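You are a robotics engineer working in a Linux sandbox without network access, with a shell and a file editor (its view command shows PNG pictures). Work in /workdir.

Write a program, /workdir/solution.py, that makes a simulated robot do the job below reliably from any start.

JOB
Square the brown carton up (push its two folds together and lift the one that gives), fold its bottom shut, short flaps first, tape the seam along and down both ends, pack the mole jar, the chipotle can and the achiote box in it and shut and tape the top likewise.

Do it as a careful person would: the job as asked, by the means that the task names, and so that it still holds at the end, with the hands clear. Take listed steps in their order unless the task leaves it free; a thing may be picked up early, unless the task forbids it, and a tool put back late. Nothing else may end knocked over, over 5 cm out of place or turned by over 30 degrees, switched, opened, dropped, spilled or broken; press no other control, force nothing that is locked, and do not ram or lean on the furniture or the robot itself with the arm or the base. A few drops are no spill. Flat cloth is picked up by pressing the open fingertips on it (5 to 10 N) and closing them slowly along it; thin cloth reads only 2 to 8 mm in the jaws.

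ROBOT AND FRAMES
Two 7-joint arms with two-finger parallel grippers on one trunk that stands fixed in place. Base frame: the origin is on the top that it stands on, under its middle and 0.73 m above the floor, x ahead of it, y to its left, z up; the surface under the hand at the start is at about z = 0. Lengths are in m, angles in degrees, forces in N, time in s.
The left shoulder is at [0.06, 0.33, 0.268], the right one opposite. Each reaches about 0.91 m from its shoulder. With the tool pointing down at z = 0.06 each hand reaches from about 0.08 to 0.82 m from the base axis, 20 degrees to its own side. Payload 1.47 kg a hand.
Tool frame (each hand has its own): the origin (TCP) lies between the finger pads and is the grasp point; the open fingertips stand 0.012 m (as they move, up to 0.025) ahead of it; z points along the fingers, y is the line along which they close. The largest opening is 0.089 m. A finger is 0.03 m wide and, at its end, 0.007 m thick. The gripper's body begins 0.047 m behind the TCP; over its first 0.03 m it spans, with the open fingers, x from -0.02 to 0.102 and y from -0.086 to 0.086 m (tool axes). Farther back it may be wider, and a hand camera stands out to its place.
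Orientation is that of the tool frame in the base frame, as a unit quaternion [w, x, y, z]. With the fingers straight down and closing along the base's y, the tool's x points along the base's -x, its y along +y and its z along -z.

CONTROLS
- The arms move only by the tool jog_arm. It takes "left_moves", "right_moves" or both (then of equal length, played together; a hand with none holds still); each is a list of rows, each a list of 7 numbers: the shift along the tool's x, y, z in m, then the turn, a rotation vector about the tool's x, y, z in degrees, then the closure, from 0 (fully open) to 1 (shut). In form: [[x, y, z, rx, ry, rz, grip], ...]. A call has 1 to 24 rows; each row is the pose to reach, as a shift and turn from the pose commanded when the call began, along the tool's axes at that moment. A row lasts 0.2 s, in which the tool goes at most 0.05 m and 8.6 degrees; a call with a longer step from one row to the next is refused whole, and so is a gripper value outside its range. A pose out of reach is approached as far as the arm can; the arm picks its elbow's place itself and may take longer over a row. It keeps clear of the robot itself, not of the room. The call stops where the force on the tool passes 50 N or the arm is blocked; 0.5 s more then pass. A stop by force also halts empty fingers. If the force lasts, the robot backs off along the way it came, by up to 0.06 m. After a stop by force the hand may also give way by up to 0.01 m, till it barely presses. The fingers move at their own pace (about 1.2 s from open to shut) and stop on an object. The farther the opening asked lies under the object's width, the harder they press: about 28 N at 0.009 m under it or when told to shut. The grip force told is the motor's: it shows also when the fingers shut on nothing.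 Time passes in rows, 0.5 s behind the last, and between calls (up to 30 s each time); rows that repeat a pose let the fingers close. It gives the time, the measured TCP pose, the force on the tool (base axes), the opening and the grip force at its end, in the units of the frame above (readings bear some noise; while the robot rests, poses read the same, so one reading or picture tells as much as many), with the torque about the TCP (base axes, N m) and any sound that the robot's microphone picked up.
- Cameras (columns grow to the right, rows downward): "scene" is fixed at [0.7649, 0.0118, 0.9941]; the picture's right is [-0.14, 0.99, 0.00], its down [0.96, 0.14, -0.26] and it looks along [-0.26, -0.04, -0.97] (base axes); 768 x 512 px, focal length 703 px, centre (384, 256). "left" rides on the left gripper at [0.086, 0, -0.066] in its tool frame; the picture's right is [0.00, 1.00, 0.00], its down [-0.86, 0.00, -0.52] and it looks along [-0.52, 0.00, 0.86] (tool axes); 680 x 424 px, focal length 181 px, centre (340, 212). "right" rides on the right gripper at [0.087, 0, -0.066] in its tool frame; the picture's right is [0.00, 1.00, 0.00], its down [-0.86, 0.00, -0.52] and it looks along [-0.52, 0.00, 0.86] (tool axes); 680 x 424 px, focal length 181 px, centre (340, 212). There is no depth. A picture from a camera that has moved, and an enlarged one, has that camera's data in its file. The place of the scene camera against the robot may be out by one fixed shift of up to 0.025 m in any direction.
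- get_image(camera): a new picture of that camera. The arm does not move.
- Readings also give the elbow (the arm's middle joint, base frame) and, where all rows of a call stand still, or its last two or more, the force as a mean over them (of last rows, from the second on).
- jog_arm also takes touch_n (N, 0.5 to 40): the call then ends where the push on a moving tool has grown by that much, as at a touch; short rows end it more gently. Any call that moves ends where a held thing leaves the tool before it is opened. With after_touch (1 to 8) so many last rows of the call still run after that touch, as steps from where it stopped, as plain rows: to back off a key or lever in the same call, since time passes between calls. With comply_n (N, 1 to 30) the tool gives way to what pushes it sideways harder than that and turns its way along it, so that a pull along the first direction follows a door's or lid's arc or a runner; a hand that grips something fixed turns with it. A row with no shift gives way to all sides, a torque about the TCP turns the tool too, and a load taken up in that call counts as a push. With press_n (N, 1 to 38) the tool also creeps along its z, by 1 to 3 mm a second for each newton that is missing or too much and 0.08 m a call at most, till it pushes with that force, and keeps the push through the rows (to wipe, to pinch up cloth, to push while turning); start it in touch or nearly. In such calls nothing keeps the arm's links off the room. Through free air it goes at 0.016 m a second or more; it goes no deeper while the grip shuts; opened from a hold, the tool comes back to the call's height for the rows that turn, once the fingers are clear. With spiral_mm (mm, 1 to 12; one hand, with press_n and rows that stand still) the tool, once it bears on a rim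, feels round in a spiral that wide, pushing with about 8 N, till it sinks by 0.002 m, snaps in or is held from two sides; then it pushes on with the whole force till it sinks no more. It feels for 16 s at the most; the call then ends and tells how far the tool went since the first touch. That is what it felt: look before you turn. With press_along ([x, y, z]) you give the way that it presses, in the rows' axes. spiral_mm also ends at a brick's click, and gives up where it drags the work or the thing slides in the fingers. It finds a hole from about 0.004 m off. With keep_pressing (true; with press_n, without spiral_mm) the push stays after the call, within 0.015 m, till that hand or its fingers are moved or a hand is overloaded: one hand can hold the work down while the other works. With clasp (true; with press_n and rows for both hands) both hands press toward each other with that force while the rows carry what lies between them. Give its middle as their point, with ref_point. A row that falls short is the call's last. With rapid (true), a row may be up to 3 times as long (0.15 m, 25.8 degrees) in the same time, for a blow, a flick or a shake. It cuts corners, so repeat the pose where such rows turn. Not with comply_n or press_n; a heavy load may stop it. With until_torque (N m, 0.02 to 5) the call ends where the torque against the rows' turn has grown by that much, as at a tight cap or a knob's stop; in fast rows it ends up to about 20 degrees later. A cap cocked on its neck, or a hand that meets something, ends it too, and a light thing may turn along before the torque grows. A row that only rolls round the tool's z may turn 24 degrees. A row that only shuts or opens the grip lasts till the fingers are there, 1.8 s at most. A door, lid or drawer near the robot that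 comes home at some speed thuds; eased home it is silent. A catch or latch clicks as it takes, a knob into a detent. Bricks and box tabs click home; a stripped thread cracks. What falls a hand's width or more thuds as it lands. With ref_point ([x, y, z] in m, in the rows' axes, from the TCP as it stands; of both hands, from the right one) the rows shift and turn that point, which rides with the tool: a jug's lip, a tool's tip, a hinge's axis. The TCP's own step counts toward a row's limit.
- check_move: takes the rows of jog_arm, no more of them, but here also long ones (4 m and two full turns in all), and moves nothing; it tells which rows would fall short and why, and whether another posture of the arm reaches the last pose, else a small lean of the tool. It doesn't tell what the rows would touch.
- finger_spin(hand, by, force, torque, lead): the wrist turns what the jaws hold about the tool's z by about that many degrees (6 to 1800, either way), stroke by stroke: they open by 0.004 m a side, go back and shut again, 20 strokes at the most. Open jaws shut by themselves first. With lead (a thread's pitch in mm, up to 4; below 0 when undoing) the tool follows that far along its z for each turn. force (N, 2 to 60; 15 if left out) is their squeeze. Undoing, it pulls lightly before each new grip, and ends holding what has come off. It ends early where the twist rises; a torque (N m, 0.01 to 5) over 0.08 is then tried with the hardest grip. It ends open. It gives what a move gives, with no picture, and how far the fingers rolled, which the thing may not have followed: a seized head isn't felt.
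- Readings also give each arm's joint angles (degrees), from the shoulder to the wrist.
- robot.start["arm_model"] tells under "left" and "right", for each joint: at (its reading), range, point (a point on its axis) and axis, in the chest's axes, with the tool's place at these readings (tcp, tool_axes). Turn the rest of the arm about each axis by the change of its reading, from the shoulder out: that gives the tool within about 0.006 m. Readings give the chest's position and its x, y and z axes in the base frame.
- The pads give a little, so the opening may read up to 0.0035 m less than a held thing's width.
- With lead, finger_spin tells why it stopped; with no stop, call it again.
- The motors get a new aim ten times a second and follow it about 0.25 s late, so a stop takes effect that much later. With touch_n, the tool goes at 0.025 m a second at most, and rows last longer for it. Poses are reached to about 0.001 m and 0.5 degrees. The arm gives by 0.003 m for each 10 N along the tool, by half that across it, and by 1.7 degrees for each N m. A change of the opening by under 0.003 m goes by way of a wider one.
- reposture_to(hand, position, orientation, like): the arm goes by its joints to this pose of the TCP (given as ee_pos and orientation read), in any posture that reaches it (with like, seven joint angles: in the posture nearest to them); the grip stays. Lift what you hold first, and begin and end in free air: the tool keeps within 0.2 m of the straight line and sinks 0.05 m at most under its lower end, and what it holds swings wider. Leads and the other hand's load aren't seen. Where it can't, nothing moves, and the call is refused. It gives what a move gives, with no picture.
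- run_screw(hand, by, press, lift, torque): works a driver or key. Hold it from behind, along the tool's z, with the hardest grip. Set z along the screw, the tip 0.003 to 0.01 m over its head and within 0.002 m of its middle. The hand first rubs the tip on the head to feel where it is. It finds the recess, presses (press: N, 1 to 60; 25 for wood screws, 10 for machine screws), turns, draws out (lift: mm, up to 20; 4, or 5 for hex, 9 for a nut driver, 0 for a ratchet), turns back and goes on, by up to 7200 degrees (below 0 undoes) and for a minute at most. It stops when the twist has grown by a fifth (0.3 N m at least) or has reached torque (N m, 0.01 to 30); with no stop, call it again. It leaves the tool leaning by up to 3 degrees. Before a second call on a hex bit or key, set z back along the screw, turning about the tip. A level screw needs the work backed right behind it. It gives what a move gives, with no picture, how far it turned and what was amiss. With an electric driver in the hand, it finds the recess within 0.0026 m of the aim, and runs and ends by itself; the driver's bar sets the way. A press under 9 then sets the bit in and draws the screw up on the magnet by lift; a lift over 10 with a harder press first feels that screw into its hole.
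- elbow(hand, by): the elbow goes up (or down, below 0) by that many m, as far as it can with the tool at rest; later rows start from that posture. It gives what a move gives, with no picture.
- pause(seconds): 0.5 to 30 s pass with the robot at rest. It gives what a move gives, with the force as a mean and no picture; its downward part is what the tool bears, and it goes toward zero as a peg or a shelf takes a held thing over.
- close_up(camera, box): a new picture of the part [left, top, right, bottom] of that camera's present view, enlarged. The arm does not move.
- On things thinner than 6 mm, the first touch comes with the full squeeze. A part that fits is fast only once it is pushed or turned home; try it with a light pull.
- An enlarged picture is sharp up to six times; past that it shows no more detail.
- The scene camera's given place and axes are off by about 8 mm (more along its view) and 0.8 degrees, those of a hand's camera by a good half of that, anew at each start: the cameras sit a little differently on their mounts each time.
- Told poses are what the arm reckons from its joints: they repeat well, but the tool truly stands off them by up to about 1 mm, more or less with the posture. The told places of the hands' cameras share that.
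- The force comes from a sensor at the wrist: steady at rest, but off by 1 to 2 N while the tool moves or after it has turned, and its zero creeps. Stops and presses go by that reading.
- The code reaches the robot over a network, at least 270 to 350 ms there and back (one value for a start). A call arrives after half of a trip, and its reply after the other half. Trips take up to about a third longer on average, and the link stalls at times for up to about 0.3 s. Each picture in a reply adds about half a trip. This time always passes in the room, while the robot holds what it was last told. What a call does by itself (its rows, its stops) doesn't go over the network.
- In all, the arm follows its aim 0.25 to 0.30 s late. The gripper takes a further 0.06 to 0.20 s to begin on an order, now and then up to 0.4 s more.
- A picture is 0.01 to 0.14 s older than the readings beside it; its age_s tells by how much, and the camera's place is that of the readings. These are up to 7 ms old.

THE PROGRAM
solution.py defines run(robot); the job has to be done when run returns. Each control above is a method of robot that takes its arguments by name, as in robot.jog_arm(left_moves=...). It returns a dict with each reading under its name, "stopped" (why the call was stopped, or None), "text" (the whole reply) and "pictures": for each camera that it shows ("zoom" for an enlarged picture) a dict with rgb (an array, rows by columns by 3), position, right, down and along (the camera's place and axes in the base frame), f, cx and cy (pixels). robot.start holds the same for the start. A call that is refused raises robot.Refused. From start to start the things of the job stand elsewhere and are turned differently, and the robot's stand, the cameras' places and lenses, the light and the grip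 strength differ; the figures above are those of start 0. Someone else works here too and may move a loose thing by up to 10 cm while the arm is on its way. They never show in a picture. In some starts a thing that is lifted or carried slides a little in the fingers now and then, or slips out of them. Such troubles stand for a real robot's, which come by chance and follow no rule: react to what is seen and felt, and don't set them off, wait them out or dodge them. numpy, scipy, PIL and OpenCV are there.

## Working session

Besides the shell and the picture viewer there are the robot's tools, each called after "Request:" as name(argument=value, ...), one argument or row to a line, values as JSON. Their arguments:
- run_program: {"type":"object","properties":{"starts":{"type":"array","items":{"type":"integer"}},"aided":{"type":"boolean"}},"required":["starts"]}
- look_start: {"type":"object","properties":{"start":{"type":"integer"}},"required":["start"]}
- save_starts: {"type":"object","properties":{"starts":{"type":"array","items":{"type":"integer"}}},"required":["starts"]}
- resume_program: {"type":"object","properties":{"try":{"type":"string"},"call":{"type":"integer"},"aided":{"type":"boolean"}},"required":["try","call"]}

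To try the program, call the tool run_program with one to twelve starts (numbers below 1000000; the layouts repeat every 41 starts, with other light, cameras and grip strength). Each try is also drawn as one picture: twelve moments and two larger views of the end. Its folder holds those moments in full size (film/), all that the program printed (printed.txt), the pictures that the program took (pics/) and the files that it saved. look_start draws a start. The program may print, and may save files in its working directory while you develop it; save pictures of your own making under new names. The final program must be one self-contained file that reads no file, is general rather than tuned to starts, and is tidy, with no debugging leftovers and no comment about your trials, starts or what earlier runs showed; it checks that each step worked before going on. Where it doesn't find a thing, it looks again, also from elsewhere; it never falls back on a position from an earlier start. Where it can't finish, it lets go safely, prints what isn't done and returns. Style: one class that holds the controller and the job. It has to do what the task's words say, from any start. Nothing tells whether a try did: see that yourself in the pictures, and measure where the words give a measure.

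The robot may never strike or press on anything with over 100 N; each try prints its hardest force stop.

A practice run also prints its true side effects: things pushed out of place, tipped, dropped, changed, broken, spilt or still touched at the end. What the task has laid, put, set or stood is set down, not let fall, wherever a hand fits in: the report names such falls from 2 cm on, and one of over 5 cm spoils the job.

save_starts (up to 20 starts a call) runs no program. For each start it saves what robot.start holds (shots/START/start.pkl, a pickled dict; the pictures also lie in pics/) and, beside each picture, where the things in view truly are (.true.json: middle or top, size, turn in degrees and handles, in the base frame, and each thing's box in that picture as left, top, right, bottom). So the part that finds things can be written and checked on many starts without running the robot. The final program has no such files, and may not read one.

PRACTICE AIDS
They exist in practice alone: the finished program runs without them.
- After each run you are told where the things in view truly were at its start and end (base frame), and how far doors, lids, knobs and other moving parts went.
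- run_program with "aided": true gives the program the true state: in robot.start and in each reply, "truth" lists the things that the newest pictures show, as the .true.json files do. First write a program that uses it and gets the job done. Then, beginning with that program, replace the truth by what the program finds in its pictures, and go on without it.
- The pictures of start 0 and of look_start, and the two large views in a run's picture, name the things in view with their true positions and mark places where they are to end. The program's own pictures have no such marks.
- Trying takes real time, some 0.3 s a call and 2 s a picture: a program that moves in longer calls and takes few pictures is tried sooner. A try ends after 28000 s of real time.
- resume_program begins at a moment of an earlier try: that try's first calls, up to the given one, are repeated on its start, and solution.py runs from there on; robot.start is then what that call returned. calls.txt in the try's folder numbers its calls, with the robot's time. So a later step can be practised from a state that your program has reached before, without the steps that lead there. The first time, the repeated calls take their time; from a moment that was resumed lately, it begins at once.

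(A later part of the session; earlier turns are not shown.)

```bash
cd /workdir; cat src/a_geom.py src/b_sight.py
```

```text
import re
from functools import partial
from itertools import product
from types import SimpleNamespace

import cv2
import numpy as np
from scipy import ndimage, optimize
from scipy.spatial.transform import Rotation

HANDS = ("left", "right")
OTHER = {"left": "right", "right": "left"}
SIDE = {"left": 1, "right": -1}
X, Y, UP = np.eye(3)


class Trouble(Exception):
    """A step has not worked."""


# ---------------------------------------------------------------- geometry

def vec(*values):
    return np.array(values, float)


def norm(v):
    return np.linalg.norm(v, axis=-1)


def unit(v):
    v = np.asarray(v, float)
    return v / norm(v)[..., None]


def sin(degrees):
    return np.sin(np.radians(degrees))


def cos(degrees):
    return np.cos(np.radians(degrees))


def wrap(degrees, period=360):
    return (degrees + period / 2) % period - period / 2


def heading(v):
    return np.degrees(np.arctan2(v[1], v[0]))


def rot(axis, degrees):
    return Rotation.from_rotvec(unit(axis) * degrees, degrees=True).as_matrix()


def rotvec(R):
    return Rotation.from_matrix(R).as_rotvec(degrees=True)


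def frame(z, x):
    """Axes with this z and with x as near to the given one as can be."""
    z, x = unit(z), np.asarray(x, float)
    x = unit(x - z * (x @ z))
    return np.column_stack([x, np.cross(z, x), z])


def steps_between(a, b, step, turn):
    return max(1, int(np.ceil(max(norm(b[0] - a[0]) / step, norm(rotvec(a[1].T @ b[1])) / turn) - 1e-6)))


def between(a, b, n):
    """n poses (place, axes, grip) that lead evenly from a to b."""
    turn = rotvec(a[1].T @ b[1])
    return [(a[0] + (b[0] - a[0]) * i / n,
             a[1] @ Rotation.from_rotvec(turn * i / n, degrees=True).as_matrix(), b[2]) for i in range(1, n + 1)]


def densify(path, step=0.04, turn=12):
    return [path[0]] + [w for a, b in zip(path, path[1:]) for w in between(a, b, steps_between(a, b, step, turn))]


def block(centre, R, size):
    """An obstacle: a box with these axes."""
    return np.asarray(centre, float), R, np.asarray(size, float) / 2


def gap_to_blocks(centres, radii, blocks):
    """Least distance between balls (..., n, 3) and boxes."""
    gap = np.full(centres.shape[:-2], 1.0)
    for middle, R, half in blocks:
        d = np.abs((centres - middle) @ R) - half
        gap = np.minimum(gap, (norm(np.maximum(d, 0)) + np.minimum(d.max(-1), 0) - radii).min(-1))
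    return gap


def gap_to_balls(centres, radii, others, other_radii):
    square = ((centres ** 2).sum(-1)[..., :, None] + (others ** 2).sum(-1)[..., None, :]
              - 2 * centres @ np.swapaxes(others, -1, -2))
    return (np.sqrt(np.maximum(square, 0)) - radii[:, None] - other_radii).min((-1, -2))


# -------------------------------------------------------------- kinematics

OPENING = 0.0888
TIP = 0.025  # the shut fingertips stand this far ahead of the TCP
AWKWARD = vec(5, 0, 8, 0, 3, 0, 1) * 1e-4  # what each degree of a joint takes off a posture's mark

# Balls that cover the left arm: link, place from the shoulder with all joints at zero, radius.
# The right arm is its mirror image.
ARM_BALLS = np.array([
    (0, 0, 0, 0, .055), (1, 0, -.088, 0, .058), (1, 0, -.085, .07, .05), (1, 0, -.06, .13, .05),
    (1, 0, 0, .17, .05), (2, .02, 0, .24, .05), (2, .0525, 0, .293, .048), (3, .0525, .075, .293, .048),
    (3, .015, .07, .34, .045), (3, -.025, .045, .39, .045), (3, -.025, 0, .43, .043), (4, -.025, 0, .5, .043),
    (4, -.025, .06, .555, .036), (4, -.025, .06, .635, .042), (5, -.025, 0, .635, .043),
    (5, -.065, 0, .635, .043), (5, -.105, 0, .63, .048), (5, -.101, 0, .69, .044)])


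def fingertip(grip):
    """How far a pad stands beside the TCP, and its tip ahead of it."""
    return OPENING / 2 * (1 - grip), TIP - 0.013 * (1 - grip) ** 2.4


def hand_balls(grip):
    """Balls (x, y, z, radius in the tool frame) that cover a gripper and its camera."""
    half, tip = fingertip(grip)
    balls = [(0, 0, -.155, .044), (-.044, 0, -.088, .019), (-.044, 0, -.11, .019),
             (.092, 0, -.076, .024), (.06, 0, -.105, .012)]
    for s in (-1, 1):
        balls += [(0, s * .028, -.068, .026), (0, s * .024, -.095, .03), (0, s * .014, -.125, .037),
                  (0, s * (half + .004), tip - .032, .015), (0, s * (half + .008), tip - .052, .015),
                  (0, s * (.036 + .77 * half), -.052 - .3 * half, .017)]
        balls += [(x, s * (half + .003), tip - .007, .007) for x in (-.008, .008)]
    return np.array(balls)


def poke(point, out, lean, grip=1.0, turn=np.eye(3), edge=0.0):
    """The tool pose with the fingertips at a point, leaning out to the side that its camera is on.

    With edge, the point lies that far from the middle of the tips toward the camera."""
    R = turn @ frame(-UP * cos(lean) - out * sin(lean), out)
    return point - R @ vec(edge, 0, fingertip(grip)[1]), R, grip


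def moved(pose, by, grip=None):
    return pose[0] + by, pose[1], pose[2] if grip is None else grip


class Arm:
    """Kinematics of one arm, for many postures (n, 7) at once."""

    def __init__(self, model, chest):
        self.at, self.range = np.array(model["at"]), np.array(model["range"]).T
        self.points, self.axes = np.array(model["point"]) + chest, unit(model["axis"])
        self.tcp = np.array(model["tcp"]) + chest
        self.tool = Rotation.from_matrix(np.array(model["tool_axes"]).T).as_matrix()
        self.skew = np.cross(np.eye(3)[None], self.axes[:, None])
        self.link, self.radii = ARM_BALLS[:, 0].astype(int), ARM_BALLS[:, 4]
        R, t = self.links(np.zeros((1, 7)))
        places = self.points[0] + ARM_BALLS[:, 1:4] * (1, np.sign(self.points[0, 1]), 1)
        self.local = np.einsum("sji,sj->si", R[0, self.link], places - t[0, self.link])

    def links(self, q):
        angle = (q - self.at)[..., None, None]
        R = np.eye(3) + sin(angle) * self.skew + (1 - cos(angle)) * (self.skew @ self.skew)
        t = self.points - np.einsum("nkij,kj->nki", R, self.points)
        for k in range(1, 7):
            t[:, k] = t[:, k - 1] + np.einsum("nij,nj->ni", R[:, k - 1], t[:, k])
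            R[:, k] = R[:, k - 1] @ R[:, k]
        return R, t

    def pose(self, q):
        R, t = self.links(q)
        return R[:, 6] @ self.tcp + t[:, 6], R[:, 6] @ self.tool

    def balls(self, q):
        R, t = self.links(q)
        return np.einsum("nsij,sj->nsi", R[:, self.link], self.local) + t[:, self.link]

    def solve(self, q, place, axes, rounds):
        """Moves the postures to a tool pose by the least joint motion; also gives what is left of the error."""
        for k in range(rounds + 1):
            R, t = self.links(q)
            tcp = R[:, 6] @ self.tcp + t[:, 6]
            twist = Rotation.from_matrix(axes @ np.swapaxes(R[:, 6] @ self.tool, 1, 2)).as_rotvec()
            error = np.hstack([place - tcp, twist])
            if k == rounds or np.abs(error).max() < 3e-4:
                break
            spin = np.einsum("nkij,kj->nki", R, self.axes)
            lever = tcp[:, None] - np.einsum("nkij,kj->nki", R, self.points) - t
            Jt = np.concatenate([np.cross(spin, lever), spin], 2)
            dq = np.degrees(Jt @ np.linalg.solve(np.swapaxes(Jt, 1, 2) @ Jt + 2e-5 * np.eye(6), error[..., None]))[..., 0]
            dq *= np.minimum(1, 25 / (np.abs(dq).max(1, keepdims=True) + 1e-9))
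            q = np.clip(q + dq, *self.range)
        return q, np.abs(error).max(1)

    def postures(self, place, axes, near, rng, tries=120):
        """Distinct postures that reach a tool pose."""
        seeds = rng.uniform([-100, -60, -110, 40, -170, -70, -170], [100, 70, 110, 150, 170, 130, 170], (tries, 7))
        q, error = self.solve(np.vstack([near, near + rng.normal(0, 20, (15, 7)), seeds]), place, axes, 22)
        q = q[(error < 1e-3) & (np.abs(q[:, 0]) < 115) & (np.abs(q[:, 2]) < 115)]
        return q[np.sort(np.unique(np.round(q / 14), axis=0, return_index=True)[1])]

    def slack(self, q):
        """Degrees left to the nearest joint limit, to a stretched elbow or to a locked shoulder."""
        return np.minimum.reduce([np.minimum(q - self.range[0], self.range[1] - q).min(-1), q[..., 3] - 30,
                                  np.hypot(q[..., 1], np.abs(q[..., 2]) - 90) - 5])


# ------------------------------------------------------------------ sight

LONG, SHORT, WALL, FLAP, CARD = 0.24, 0.17, 0.101, 0.086, 0.004  # the carton's panels
END, FLANK = LONG / 2 + CARD, SHORT / 2 + CARD  # from its middle to the outer faces of its walls
TUBE = WALL / 2 + FLAP  # from its middle to the rim of its open flaps
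TALL, LOW = WALL + FLAP + CARD / 2, WALL + CARD  # its height with one side open and with both shut
HUB = vec(0.129, 0.026, 0)  # middle of the tape roll, from the middle of the gun's handle
GOODS = {"mole jar": (0.054, 0.054, 0.068), "chipotle can": (0.056, 0.056, 0.046), "achiote box": (0.085, 0.045, 0.03)}


def slab(length, width, low, high, at=(0, 0, 0)):
    """A prism: its lower and its upper corners."""
    ring = [(x * length / 2, y * width / 2) for x, y in ((1, 1), (-1, 1), (-1, -1), (1, -1))]
    return np.array([[(x, y, z) for x, y in ring] for z in (low, high)]) + at


def drum(radius, low, high, at=(0, 0, 0)):
    return np.array([[(1.02 * radius * cos(a), 1.02 * radius * sin(a), z) for a in range(0, 360, 30)] for z in (low, high)]) + at


def sides(height):
    """The two long walls of a standing carton, with their flaps up to this height."""
    return [slab(2 * END - CARD, CARD, 0, height, s * (FLANK - CARD / 2) * Y) for s in (-1, 1)]


SLEEVE = np.array(sides(2 * TUBE) + [slab(CARD, 2 * FLANK - CARD, CARD, 2 * TUBE - CARD, s * (END - CARD / 2) * X) for s in (-1, 1)])
LEAFLET_LEAN = rot(Y, -25.4)
# What things look like: prisms, each with the colour that fills it and a weight. A carton's x runs along its seam.
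SHAPES = {
    "flat": [(slab(LONG + SHORT - 0.005, 2 * TUBE, 0.003, 0.011), "brown", 1)],
    "lying tube": [(SLEEVE[..., [0, 2, 1]] + (0, -TUBE, FLANK), "brown", 1)],
    "lying": [(slab(2 * END, TALL, 0, 2 * FLANK), "brown", 1)],
    "tube": [(SLEEVE, "brown", 1)],
    "tall trough": [(np.array(sides(2 * TUBE) + [slab(2 * END, 2 * FLANK, 0, TALL - CARD)]), "brown", 1)],
    "low trough": [(np.array(sides(TALL) + [slab(2 * END, 2 * FLANK, 0, LOW - CARD)]), "brown", 1)],
    "tall": [(slab(2 * END, 2 * FLANK, 0, TALL), "brown", 1)],
    "low": [(slab(2 * END, 2 * FLANK, 0, LOW), "brown", 1)],
    "tape gun": [(drum(0.037, 0.053, 0.055, HUB), "red", 1), (slab(0.128, 0.022, 0.013, 0.045, (0.002, 0, 0)), "red", 1)],
    "mole jar": [(drum(0.027, 0.013, 0.072), "dark", 1), (drum(0.027, 0.06, 0.072), "dark", -1),
                 (drum(0.026, 0.071, 0.072), "gold", 1.5)],
    "chipotle can": [(drum(0.028, 0.009, 0.05), "dark", 1), (drum(0.028, 0.044, 0.05), "dark", -1),
                     (drum(0.028, 0.048, 0.05), "grey", 0.3)],
    "achiote box": [(slab(0.085, 0.045, 0.004, 0.034), "grey", -0.5), (slab(0.085, 0.045, 0.004, 0.034), "yellow", 0.5)],
    "tray": [(slab(0.299, 0.149, 0.011, 0.012), "line", 1), (slab(0.284, 0.134, 0.011, 0.012), "line", -1)],
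    "leaflet": [(slab(0.001, width, z - half, z + half, (0, y, 0)) @ LEAFLET_LEAN.T, "tinted", weight)
                for z in (0.075, 0.218) for y in (0.05, -0.05, 0.15, -0.15)
                for width, half, weight in ((0.086, 0.036, 2), (0.104, 0.065, -1))]}
# How each colour is told from redness, yellowness and lightness, all against the carton's brown: 1 is sure, -1 is not.
COLOURS = {
    "brown": lambda r, y, l: np.minimum((r + 0.5 * y + 0.16) / 0.1, (r + 0.14) / 0.06).clip(-1, 1) * (r < 0.62) * (y < 0.45),
    "red": lambda r, y, l: (r - 0.5 * y - 0.42) / 0.25,
    "dark": lambda r, y, l: np.minimum.reduce([(r + 0.05) / 0.1, (0.4 - y) / 0.15, (-0.35 - l) / 0.3]),
    "gold": lambda r, y, l: np.minimum.reduce([(y - r - 0.06) / 0.07, (0.12 - r) / 0.07, (0.5 - y) / 0.12]),
    "yellow": lambda r, y, l: np.maximum((r + y - 0.15) / 0.25, np.minimum(  # in glare it is only light, and not grey
        (r + y + 0.4) / 0.12, (l - np.minimum(cv2.blur(l, (91, 91)) + 0.1, 0.25)) / 0.12)).clip(-0.5, 1) * (l > -1),
    "tinted": lambda r, y, l: ((r + 0.15) / 0.08).clip(0, 1) * (r < 0.3) * (y < 0.3),
    "grey": lambda r, y, l: (-0.24 - 0.3 * (l - 0.1).clip(0, 0.6) - r - y) / 0.12,
    "line": lambda r, y, l: (cv2.morphologyEx(l, cv2.MORPH_BLACKHAT, np.ones((9, 9))) - 0.06) / 0.25 * (r < -0.1)}
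LEAST_QUALITY = {"carton": 0.75, "tape gun": 0.3, "leaflet": 0.08, "tray": 0.06}


def axes_of(pose, left=False):
    """A thing's middle on the table and its axes along and across; with left, along points to the robot's left."""
    along = rot(UP, 90 + wrap(pose[2] - 90, 180) if left else pose[2]) @ X
    return vec(pose[0], pose[1], 0), along, np.cross(along, UP)


def placed(points, pose):
    """Points of a thing in the base frame, for poses (x, y, heading, and perhaps the slant of its upright edges)."""
    x, y, turn, *slant = np.asarray(pose).T[(...,) + (None,) * (points.ndim - 1)]
    along = points[..., 0] + (points[..., 2] - FLANK) * sin(slant[0]) if slant else points[..., 0]
    return np.stack(np.broadcast_arrays(x + along * cos(turn) - points[..., 1] * sin(turn),
                                        y + along * sin(turn) + points[..., 1] * cos(turn),
                                        points[..., 2] * (cos(slant[0]) if slant else 1)), -1)


def new_camera(trust):
    """What is known of a camera: how it sits on its mount and how it shows the carton's brown."""
    return SimpleNamespace(trust=trust, error=np.zeros(6), brown=vec(0.23, 0.38, 4.77))


class View:
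    """One picture, less the parts that the robot hides."""

    def __init__(self, picture, camera, centres, radii):
        self.camera, self.place = camera, np.array(picture["position"])
        self.axes = np.column_stack([picture[k] for k in ("right", "down", "along")])
        self.focus, self.middle = picture["f"], vec(picture["cx"], picture["cy"]) - 0.5
        r, g, b = np.moveaxis(np.log(cv2.GaussianBlur(np.float32(picture["rgb"]), (0, 0), 0.8) + 4), 2, 0)
        self.tones, self.sums = np.stack([r - g, g - b, g]), {}
        v, u = np.mgrid[1.5:g.shape[0]:4, 1.5:g.shape[1]:4]
        rays = unit(np.stack([u - self.middle[0], v - self.middle[1], 0 * u + self.focus], -1))
        centres = (centres - self.place) @ self.axes - camera.error[:3]
        far = norm(centres) > radii + 0.02
        hidden = (rays @ centres[far].T > np.sqrt(norm(centres[far]) ** 2 - radii[far] ** 2)).any(-1)
        self.seen = np.float32((cv2.resize(np.uint8(hidden), g.shape[::-1]) == 0) & (r > np.log(20)))

    def project(self, points, error=None):
        """Pixels and depths."""
        error = self.camera.error if error is None else error
        d = ((points - self.place) @ self.axes - error[:3]) @ (np.eye(3) + np.cross(np.eye(3), error[3:]))
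        depth = np.maximum(d[..., 2], 0.02)
        return self.middle + self.focus * d[..., :2] / depth[..., None], depth

    def hide(self, points):
        pixels = self.project(points.reshape(-1, 3))[0].clip(-9000, 9000)
        cv2.fillConvexPoly(self.seen, cv2.convexHull(np.int32(pixels)), 0)
        self.sums = {}

    def colour(self, name):
        tones = self.tones - np.float32(self.camera.brown)[:, None, None]
        return self.seen * (1 if name == "seen" else COLOURS[name](*tones).clip(-1, 1))

    def read(self, image, pixels):
        return ndimage.map_coordinates(image, [pixels[..., 1], pixels[..., 0]], order=1)

    def sample(self, points):
        """The tones at points, against the carton's brown; nan where they are not seen."""
        pixels = self.project(points)[0]
        tones = np.stack([self.read(t, pixels) for t in self.tones], -1) - self.camera.brown
        return np.where(self.read(self.seen, pixels)[..., None] > 0.9, tones, np.nan)

    def cover(self, prisms, name, rough, small):
        """Sums a colour over the outline of each prism or group of prisms (n, ..., 2, corners, 3), in square metres."""
        rows, key = 8 if rough else 32, (name, rough, *self.camera.brown)
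        if key not in self.sums:
            image = self.colour(name).clip(-0.15 if rough and name not in ("brown", "grey") else -1, 1)
            self.sums[key] = np.pad(image, ((1, 1), (1, 0))).cumsum(1)
        n = len(prisms)
        low, high = np.moveaxis(np.float32(self.project(prisms.reshape(n, -1, *prisms.shape[-3:]))[0]), 2, 0)
        a = np.concatenate([low, high, low], 2)[..., None, :]
        b = np.concatenate([np.roll(low, 1, 2), np.roll(high, 1, 2), high], 2)[..., None, :]
        top, bottom = (f(a[..., 1], (1, 2)).clip(0, len(self.seen)) for f in (np.min, np.max))
        v = (top + (bottom - top) * np.float32((np.arange(rows) + 0.5) / rows))[:, None]
        t = (v[:, None] - a[..., 1]) / (b[..., 1] - a[..., 1] + 1e-6)
        u, cut = a[..., 0] + t * (b[..., 0] - a[..., 0]), (t >= 0) & (t <= 1)
        left = np.where(cut, u, 1e4).min(2)
        right, left = np.sort(np.maximum(np.where(cut, u, -1e4).max(2), left), 1), np.sort(left, 1)
        left[:, 1:] = np.maximum(left[:, 1:], right[:, :-1])
        sums = ndimage.map_coordinates(self.sums[key], [[v + 1 + 0 * left] * 2, [left + 0.5, right + 0.5]], order=1, mode="nearest")
        middle = prisms.reshape(n, -1, 3)[:n if rough else 1].mean(1) - self.place
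        scale = np.maximum(middle @ self.axes[:, 2], 0) ** 3 / norm(middle) / self.focus ** 2 if small else 1.5e-6
        return (sums[1] - sums[0]).sum(1).mean(1) * (bottom - top)[:, 0] * scale


def likeness(views, shape, poses, rough=False):
    small = np.ptp(shape[0][0][..., 0]) < 0.2
    return sum(view.camera.trust * weight * view.cover(placed(prism, poses), colour, rough, small)
               for view in views for prism, colour, weight in shape)


def fit(views, shape, guess, spread):
    """The pose near a guess in which a shape suits the views best, and its score."""
    rng, mean, cov = np.random.default_rng(0), np.array(guess, float), np.diag(np.square(spread))
    for _ in range(11):
        poses = np.vstack([mean, rng.multivariate_normal(mean, cov, 30 * len(mean))])
        best = poses[np.argsort(-likeness(views, shape, poses))[:4 * len(mean)]]
        cov = 0.2 * cov + 0.8 * (best - mean).T @ (best - mean) / len(best)
        mean = best.mean(0)
    return mean, likeness(views, shape, mean[None])[0]


def search(views, shape, xs, ys, turns, *more):
    """The best pose over ranges (from, to, step)."""
    ranges = (xs, ys, turns, *more)
    poses = np.stack(np.meshgrid(*(np.arange(*r) for r in ranges)), -1).reshape(-1, len(ranges))
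    scores = np.concatenate([likeness(views, shape, part, True) for part in np.array_split(poses, len(poses) // 2000 + 1)])
    step, found = vec(*(r[2] for r in ranges)), []
    for _ in range(4):
        guess = poses[scores.argmax()]
        found.append(fit(views, shape, guess, 0.7 * step))
        scores[(np.abs(poses - guess) < 1.5 * step).all(1)] = -1
        if scores.max() < 0.4 * found[0][1]:
            break
    return max(found, key=lambda f: f[1])[0]


def quality(views, shape, pose):
    """How well the seen parts of a shape are filled with its colours: 1 at best, 0 if too little of it is seen."""
    points = placed(shape[0][0], pose).reshape(-1, 3)
    if sum(np.isfinite(view.sample((points[:, None] + points) / 2)).mean() for view in views) < 0.6:
        return 0.0
    seen = [(prism, "seen", abs(weight) if colour == "grey" else weight)
            for prism, colour, weight in shape if colour != "tinted" or weight > 0]
    return likeness(views, shape, pose[None])[0] / (likeness(views, seen, pose[None])[0] + 1e-9)


def around(pose, reach, step, turn=0, turn_step=10):
    """Search ranges about a pose."""
    return [(middle - half, middle + half + 1e-6, by)
            for middle, half, by in zip(pose, (reach, reach, turn), (step, step, turn_step))]


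def mesh(xs, ys, z):
    return np.stack(np.meshgrid(np.arange(*xs), np.arange(*ys), [z]), -1).reshape(-1, 3)


def calibrate(views, pose):
    """Finds the flat carton's pose and the cameras' errors together, from its edges in all the views."""
    half, marks = (LONG + SHORT) / 2, []
    edges = [(vec(0, s * TUBE, 0), s * Y, X * np.linspace(-0.01, 0.19, 12)[:, None], 0.004, 0.014) for s in (-1, 1)]
    for s, low, high in ((-1, 0, 0.008), (1, 0.006, 0.014)):
        edges += [(vec(s * (half - 0.003), side * 0.093, 0), s * X, Y * np.linspace(-0.03, 0.03, 5)[:, None], low, high)
                  for side in (-1, 1)]
    for view in views:
        rough, brown = fit([view], SHAPES["flat"], pose, (0.015, 0.015, 2))[0], view.colour("brown")
        for middle, out, along, low, high in edges:
            for spot in middle + along:
                line = view.project(placed(spot + (low + high) / 2 * UP + out * np.linspace(-0.016, 0.016, 65)[:, None], rough))[0]
                values = view.read(brown, line)
                if view.read(view.seen, line).min() > 0.9 and values[:8].mean() > 0.8 and values[-8:].mean() < -0.7:
                    inside = ((values - values[-8:].mean()) / (1 - values[-8:].mean())).sum() - 0.5
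                    pixel = [np.interp(inside, np.arange(65), line[:, k]) for k in (0, 1)]
                    ends = [[spot + z * UP + 0.01 * k * np.cross(UP, out) for k in (-1, 1)] for z in (low, high)]
                    marks.append((view, pixel, ends))
    cameras = list({id(v.camera): v.camera for v in views}.values())
    groups = [(v, [c is v.camera for c in cameras].index(True), *(np.array([m[k] for m in marks if m[0] is v]) for k in (1, 2)))
              for v in views]
    doubt = np.array([[0.003] * 3 + [0.005] * 3 if c.trust == 1 else [0.015] * 3 + [0.01] * 3 for c in cameras])

    def misfit(x):
        errors, out = x[3:].reshape(-1, 6) * doubt, [x[3:] / 2] * 4
        for view, k, pixels, ends in groups:
            if len(pixels):
                ends = view.project(placed(ends, pose + x[:3] * (0.01, 0.01, 1)), errors[k])[0]
                way, off = unit(ends[:, :, 1] - ends[:, :, 0]), pixels[:, None] - ends[:, :, 0]
                out.append((way[..., 0] * off[..., 1] - way[..., 1] * off[..., 0]).min(1) / 1.2)
        return np.concatenate(out)

    result = optimize.least_squares(misfit, np.zeros(3 + doubt.size), loss="soft_l1")
    if len(marks) > 40 and np.percentile(np.abs(result.fun[-len(marks):]), 90) < 2:
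        for camera, error in zip(cameras, result.x[3:].reshape(-1, 6) * doubt):
            camera.error = error
        return pose + result.x[:3] * (0.01, 0.01, 1)
    return pose


# ---------------------------------------------------------------- the job

PARTED = "held thing"  # a stop with these words also comes when fingers that pressed on something come off it
GUN_GRIP = 0.045  # the fingers take the handle this far from its middle, toward the roll
ROLLER, ROLLER_RADIUS = vec(-0.191, -0.033, 0.008), 0.012  # in the frame of the tool that holds the gun
TRIES = 5  # at each step
# Headings of the carton's seam that suit each piece of work, best first.
TIPPING, TAPING, PACKING = (95, 105, 85, 115, 75), (115, 106, 123, 97), (105, 95, 115, 85, 125, 75)
ROOMY = 0.6  # a mark at which a way is good enough
ROLLS = (10, 0, 20, -10, 32, -22, 45, -35)  # how far a hand may lean toward the robot, best first
STYLES = [(roll, lean) for lean in (0, 20) for roll in ROLLS]  # likewise for a clasp, with more lean to the side
# How the goods are gripped: the TCP's height, its place from their middle toward the camera, and the tool's lean.
GRASPS = {"mole jar": (0.052, 0.006, 17), "chipotle can": (0.048, 0.006, 17), "achiote box": (0.03, -0.037, 0)}
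WIDTHS = {"tape gun": 0.022, **{name: size[1] for name, size in GOODS.items()}}
# Balls round each thing, in the frame of the tool that holds it.
LOADS = {"tape gun": [(-.188, -.034, .008, .03), (-.084, .026, .008, .058), (-.14, -.025, .008, .03),
                      (.1, 0, .008, .02), (.06, 0, .008, .02), (-.04, 0, .008, .03)],
         "mole jar": [(0, 0, .015, .042)], "chipotle can": [(0, 0, .022, .036)],
         "achiote box": [(.017, 0, .013, .028), (.057, 0, .013, .028)]}
```

```bash
cd /workdir; cat src/c_motion.py
```

```text
class Packer:
    """Drives both arms and does the job."""

    def __init__(self, robot):
        self.robot, self.reply = robot, robot.start
        self.rng = np.random.default_rng(0)
        self.arm = {h: Arm(robot.start["arm_model"][h], np.array(robot.start["chest position"])) for h in HANDS}
        self.aim = {h: (*self.measured(h), 0.0) for h in HANDS}  # commanded place, axes and grip
        self.held = {}  # hand: the name of what it holds
        self.home = {}  # name: the pose of a thing that was taken, and that of the hand which took it
        self.things = {}  # name: obstacle blocks
        self.pose = {}  # name: x, y and heading
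        self.form = "flat"  # the carton's shape
        self.upright = False  # whether its top is up
        self.table_end = None  # how far out the carton's middle may stand
        self.taped_at = None  # the carton's heading when the last strip was laid
        self.failures = 0  # how often the present step has gone wrong
        self.holding_down = False  # whether the left hand presses on the carton
        self.sounds = []
        self.cameras = {"left": new_camera(1), "right": new_camera(1), "scene": new_camera(0.5)}

    # ------------------------------------------------------------ readings

    def measured(self, hand):
        w, x, y, z = self.reply[hand + "_orientation"]
        return np.array(self.reply[hand + "_ee_pos"]), Rotation.from_quat([x, y, z, w]).as_matrix()

    def joints(self, hand):
        return np.array(self.reply[hand + "_joint angles"])

    def force(self, hand):
        return np.array(self.reply.get(hand + "_mean force", self.reply[hand + "_wrist_force"]))

    def width(self, hand):
        return self.reply[hand + "_gripper_width"]

    def tool_balls(self, hand, grip):
        """Balls round a hand and what it holds, in its tool frame."""
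        return np.vstack([hand_balls(grip), *(LOADS[self.held[hand]] if hand in self.held else ())])

    def check_held(self):
        for hand, name in self.held.items():
            if self.width(hand) < WIDTHS[name] - 0.008 or self.reply[hand + "_gripper_force"] < 6:
                self.call("pause", seconds=2)
                if self.width(hand) < WIDTHS[name] - 0.008:
                    del self.held[hand]
                    self.note(name, self.pose[name])
                    raise Trouble(f"the {name} has slipped from the fingers")

    # -------------------------------------------------------------- moving

    def move(self, steps, step=0.04, turn=7.5, **options):
        """Plays steps {hand: (place, axes, grip)} one after the other. Tells whether they ran to their end."""
        rows, last = [], dict(self.aim)
        for goals in steps:
            n = max(steps_between(last[h], goal, step, turn) for h, goal in goals.items())
            rows += [dict(zip(goals, row)) for row in zip(*(between(last[h], goal, n) for h, goal in goals.items()))]
            last.update(goals)
        while rows:
            batch, before = rows[:int(np.ceil(len(rows) / np.ceil(len(rows) / 22)))], dict(self.aim)
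            moves = {}
            for h in batch[0]:
                self.guard(h, [row[h] for row in batch])
                p0, R0, _ = self.aim[h]
                moves[h + "_moves"] = [np.r_[R0.T @ (p - p0), rotvec(R0.T @ R), g].tolist() for p, R, g in (r[h] for r in batch)]
            self.call("jog_arm", **moves, **options)
            self.aim.update(batch[-1])
            stopped = self.reply["stopped"]
            if stopped:
                if "as much as" not in stopped: print("halt", stopped[8:100])  # DEV
                self.settle(before, batch[0])
            self.check_held()
            if stopped:
                row = min(int(re.search(r"row (\d+)", stopped + "row 99")[1]), len(batch))
                return PARTED in stopped and self.move(rows[row - 1:], step, turn, **options)
            rows = rows[len(batch):]
            for h, (place, axes, grip) in batch[-1].items():
                (p, R), give = self.measured(h), norm(self.force(h))
                if norm(place - p) > 0.006 + 0.0012 * give or norm(rotvec(axes.T @ R)) > 3 + 0.4 * give:
                    print("astray", h, place - p, self.joints(h), self.reply["text"].split("time:")[0])  # DEV
                    self.aim[h], stopped = (p, R, grip), True
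            if stopped:
                return False
        return True

    def call(self, control, **arguments):
        self.reply = getattr(self.robot, control)(**arguments)
        self.sounds += (self.reply.get("heard") or "").replace(",", " ").split()

    def settle(self, before, moving):
        """After a stop both hands stay where they are; the left one takes up its push on the carton again."""
        self.aim = {h: (*self.measured(h), self.aim[h][2]) for h in HANDS}
        if self.holding_down and "left" not in moving:
            self.move([{"left": before["left"]}])

    def go(self, hand, *poses, **options):
        return self.move([{hand: pose} for pose in poses], **options)

    def shift(self, hand, by, **options):
        return self.go(hand, moved(self.aim[hand], by), **options)

    def grip(self, hand, closure):
        return self.go(hand, moved(self.aim[hand], 0, closure))

    def press(self, hand, way, newtons, rest, give, most):
        """Edges along a way till the push, over the force at rest, is as asked. give: metres for each newton."""
        gone = 0.0
        for _ in range(12):
            missing = newtons + (self.force(hand) - rest) @ way
            if abs(missing) < 0.3 + 0.08 * newtons:
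                return True
            by = float(np.clip(missing * give, -0.008, min(0.008, most - gone)))
            gone += by
            if abs(by) < 1e-4 or not self.shift(hand, by * way, step=0.004):
                break
        return abs(missing) < 0.4 * newtons

    # ------------------------------------------------------------ planning

    def blocks(self, but=()):
        return [b for name, blocks in self.things.items() if name not in but for b in blocks]

    def body(self, hand, q, grip):
        """Centres and radii of the balls round an arm, its hand and its load."""
        arm, tool = self.arm[hand], self.tool_balls(hand, grip)
        p, R = arm.pose(q)
        return (np.concatenate([arm.balls(q), p[:, None] + tool[:, :3] @ np.swapaxes(R, 1, 2)], 1),
                np.r_[arm.radii, tool[:, 3]])

    def standing(self, hand):
        centres, radii = self.body(hand, self.joints(hand)[None], self.aim[hand][2])
        return centres[0], radii

    def hand_gap(self, hand, path, but=(), avoid=None):
        """How near a hand and its load come to the things, and to the balls to avoid, along a path."""
        path = densify(path)
        tools = [self.tool_balls(hand, grip) for _, _, grip in path]
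        centres = np.array([p + tool[:, :3] @ R.T for (p, R, _), tool in zip(path, tools)])
        gap = gap_to_blocks(centres, tools[0][:, 3], self.blocks(but)).min()
        return gap if avoid is None else min(gap, gap_to_balls(centres, tools[0][:, 3], *avoid).min() - 0.01)

    def follow(self, hand, q, path, avoid=None):
        """Tracks a path from each posture. Gives their marks (above 0: it can be done) and their tracks."""
        arm, tracks, worst, haste = self.arm[hand], [], np.zeros(len(q)), np.zeros(len(q))
        for p, R, _ in densify(path):
            new, error = arm.solve(q, p, R, 3)
            worst, haste = np.maximum(worst, error / 0.004), np.maximum(haste, np.abs(new - q).max(1))
            tracks.append(new)
            q = new
        tracks = np.stack(tracks, 1)
        balls = arm.balls(tracks.reshape(-1, 7))
        gap = gap_to_blocks(balls, arm.radii, self.blocks())
        if avoid is not None:
            gap = np.minimum(gap, gap_to_balls(balls, arm.radii, *avoid) - 0.01)
        gap, slack = gap.reshape(len(q), -1).min(1), arm.slack(tracks).min(1)
        mark = np.minimum.reduce([(gap - 0.005) / 0.05, (slack - 3) / 25, (45 - haste) / 28]).clip(None, 1)
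        return np.where(worst > 1, np.minimum(mark, 0) - np.log(np.maximum(worst, 1)), mark), tracks

    def explain(self, hand, track):  # DEV
        if track is None: return print(hand, "no posture")  # DEV
        arm = self.arm[hand]; G = {n: gap_to_blocks(arm.balls(track)[:, :, None], arm.radii[:, None], b).min(0) for n, b in self.things.items()}  # DEV
        n = min(G, key=lambda n: G[n].min())  # DEV
        print(hand, n, "gap %.3f ball %d slack %.0f haste %.0f" % (G[n].min(), G[n].argmin(), arm.slack(track).min(), np.abs(np.diff(track, axis=0)).max(initial=0)), track[arm.slack(track).argmin()].round())  # DEV
    def guard(self, hand, rows):
        """Refuses rows that would run the arm into something."""
        arm = self.arm[hand]
        track = self.follow(hand, self.joints(hand)[None], [self.aim[hand]] + rows[::-3][::-1])[1][0]
        gaps = gap_to_blocks(arm.balls(track), arm.radii, self.blocks())
        if gaps.min() < min(0, gaps[0] - 0.005):
            self.explain(hand, track)  # DEV
            raise Trouble(f"the {hand} arm would hit something")

    def plan(self, hand, path, avoid=None, tries=160):
        """The best posture to begin a path in: its mark and its track."""
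        now = self.joints(hand)
        q = self.arm[hand].postures(path[0][0], path[0][1], now, self.rng, tries)
        if not len(q):
            return -9.0, None
        marks, tracks = self.follow(hand, q, path, avoid)
        elbow = self.arm[hand].balls(q)[:, 6, 2]
        best = np.argmax(np.minimum(marks, 0.3 + 0.25 * marks) - 0.0004 * norm(q - now) + 0.6 * elbow - np.abs(q) @ AWKWARD)
        return marks[best], tracks[best]

    def route(self, hand, goal, margin=0.03):
        """Postures by which an arm gets to a goal through free air, with this margin or, failing that, a smaller one."""
        arm, grip, start = self.arm[hand], self.aim[hand][2], self.joints(hand)
        blocks, other, own = self.blocks(), self.standing(OTHER[hand]), len(ARM_BALLS)

        def gaps(q):
            centres, radii = self.body(hand, q, grip)
            foot = [block(arm.points[0] - 0.15 * UP, np.eye(3), (0.11, 0.11, 0.3))]
            return np.minimum.reduce([gap_to_blocks(centres, radii, blocks), gap_to_balls(centres, radii, *other) - 0.01,
                                      gap_to_blocks(centres[:, own - 4:], radii[own - 4:], foot),
                                      gap_to_balls(centres[:, own - 3:], radii[own - 3:], centres[:, :7], radii[:7]),
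                                      gap_to_balls(centres[:, own + 1:], radii[own + 1:], centres[:, 7:12], radii[7:12]) + 0.01])

        ends = gaps(np.array([start, goal])) - 0.003

        def free(a, b):
            q = np.linspace(a, b, int(np.abs(b - a).max() / 3) + 2)
            need = np.minimum(margin, np.minimum(ends[0] + 0.0005 * norm(q - start), ends[1] + 0.0005 * norm(q - goal)))
            return (gaps(q) >= need).all()

        def chain(tree, k):
            return [] if k < 0 else chain(tree, tree[k][1]) + [tree[k][0]]

        if free(start, goal):
            return [goal]
        trees = [(start, -1)], [(goal, -1)]
        for tree in trees:  # straight up is the likeliest way out
            p, R = arm.pose(tree[0][0][None])
            for rise in (0.06, 0.13, 0.22):
                q = arm.solve(tree[-1][0][None], p[0] + rise * UP, R[0], 8)[0][0]
                if free(tree[-1][0], q):
                    tree.append((q, len(tree) - 1))
        pairs = [(i, j) for i in range(len(trees[0])) for j in range(len(trees[1]))]
        for attempt in range(int(4.5 / margin)):
            for i, j in pairs:
                if free(trees[0][i][0], trees[1][j][0]):
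                    way, short = chain(trees[0], i) + chain(trees[1], j)[::-1], []
                    while len(way) > 1:
                        way = way[next(k for k in range(len(way) - 1, 0, -1) if k == 1 or free(way[0], way[k])):]
                        short.append(way[0])
                    return short
            side, pairs = attempt % 2, []
            target = start + (goal - start) * self.rng.random() + self.rng.normal(0, 20 + attempt / 25, 7)
            target = np.clip(target, arm.range[0] + 8, arm.range[1] - 8)
            k = int(np.argmin([norm(q - target) for q, _ in trees[side]]))
            origin = trees[side][k][0]
            q = origin + (target - origin) * min(1, self.rng.uniform(20, 90) / norm(target - origin))
            if q[3] > 35 and free(origin, q):
                trees[side].append((q, k))
                mate = int(np.argmin([norm(w - q) for w, _ in trees[1 - side]]))
                pairs = [(mate, len(trees[1]) - 1) if side else (len(trees[0]) - 1, mate)]
        if margin > 0.005:
            return self.route(hand, goal, margin / 2)
        print("route", start.round(), goal.round(), ends, len(trees[0]), len(trees[1]))  # DEV
        raise Trouble(f"there is no free way for the {hand} arm")

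    def swing(self, hand, q, depth=0):
        """Goes to a posture along the straight line between the joint angles."""
        way = np.linspace(self.joints(hand), q, 15)
        p, R = self.arm[hand].pose(way)
        bulge = norm(p - np.linspace(p[0], p[-1], 15)).max()
        if depth >= 3 or (bulge < 0.12 and p[:, 2].min() > min(p[0, 2], p[-1, 2]) - 0.03):
            try:
                before = dict(self.aim)
                self.call("reposture_to", hand=hand, position=p[-1].tolist(), like=q.tolist(),
                          orientation=np.roll(Rotation.from_matrix(R[-1]).as_quat(), 1).tolist())
                self.aim[hand], stopped = (*self.measured(hand), self.aim[hand][2]), self.reply["stopped"]
                if np.abs(q - self.joints(hand)).max() > 8 or stopped: print("swing", hand, q.round(), self.joints(hand), stopped)  # DEV
                if stopped:
                    self.settle(before, [hand])
                self.check_held()
                if not stopped:
                    return
                if PARTED not in stopped or depth > 4:
                    raise Trouble(f"the {hand} arm was stopped on its way")
            except self.robot.Refused as refusal:
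                print("refused", hand, depth, q.round(), refusal)  # DEV
                if depth >= 3:
                    if not self.go(hand, *[(a, b, self.aim[hand][2]) for a, b in zip(p[2::3], R[2::3])]):
                        raise Trouble(f"the {hand} arm cannot get on")
                    return
        self.swing(hand, (self.joints(hand) + q) / 2, depth + 1)
        self.swing(hand, q, depth + 1)

    def glide(self, hand, path):
        """Takes a load to the start of a path along straight lines. Tells whether the arm can go that way."""
        now, goal, other = self.aim[hand], path[0], self.standing(OTHER[hand])
        high = [moved(w, (max(now[0][2], goal[0][2]) - w[0][2]) * UP) for w in (now, *between(now, goal, 2))]
        for lead in ([now, goal], [now, high[1], goal], [now, *high, goal]):
            if self.hand_gap(hand, lead, avoid=other) > 0.008 and self.follow(hand, self.joints(hand)[None], lead + path, other)[0][0] > 0.25:
                return self.go(hand, *lead[1:], step=0.025, turn=6)
        print("no glide", hand)  # DEV
        return False

    def reach(self, steps):
        """Brings the hands to the first of the steps, in postures that suit all of them."""
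        goals = {}
        for hand in steps[0]:
            if hand in self.held and self.glide(hand, [step[hand] for step in steps]):
                return
            avoid = None if OTHER[hand] in steps[0] else self.standing(OTHER[hand])
            mark, track = self.plan(hand, [step[hand] for step in steps], avoid)
            if mark < 0.4: print("reach", round(mark, 2), end=" "); self.explain(hand, track)  # DEV
            if mark < -0.1:
                raise Trouble(f"the {hand} arm has no room to work")
            goals[hand] = track[0]

        def room(hand):
            return gap_to_balls(*self.body(hand, goals[hand][None], 0), *self.standing(OTHER[hand]))[0]

        for hand in sorted(goals, key=room, reverse=True):
            for q in self.route(hand, goals[hand]):
                self.swing(hand, q)
        self.move(steps[:1])

    def choose(self, way, options, but=("carton", "table"), best=-np.inf, first=None):
        """The first option whose way leaves hands and arms enough room, or else the one that leaves most, and its mark.

        With first, the hands' room counts in only so many steps."""
        choice = None
        for option in options:
            steps = way(option)
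            paths = {hand: [step[hand] for step in steps] for hand in steps[0]}
            mark = min(self.hand_gap(hand, path[:first], but) for hand, path in paths.items()) / 0.02
            for hand, path in paths.items():
                if mark > best:
                    mark = min(mark, self.plan(hand, path, tries=40)[0])
            if mark > best:
                best, choice = mark, option
            if best > ROOMY:
                break
        return choice, best
```

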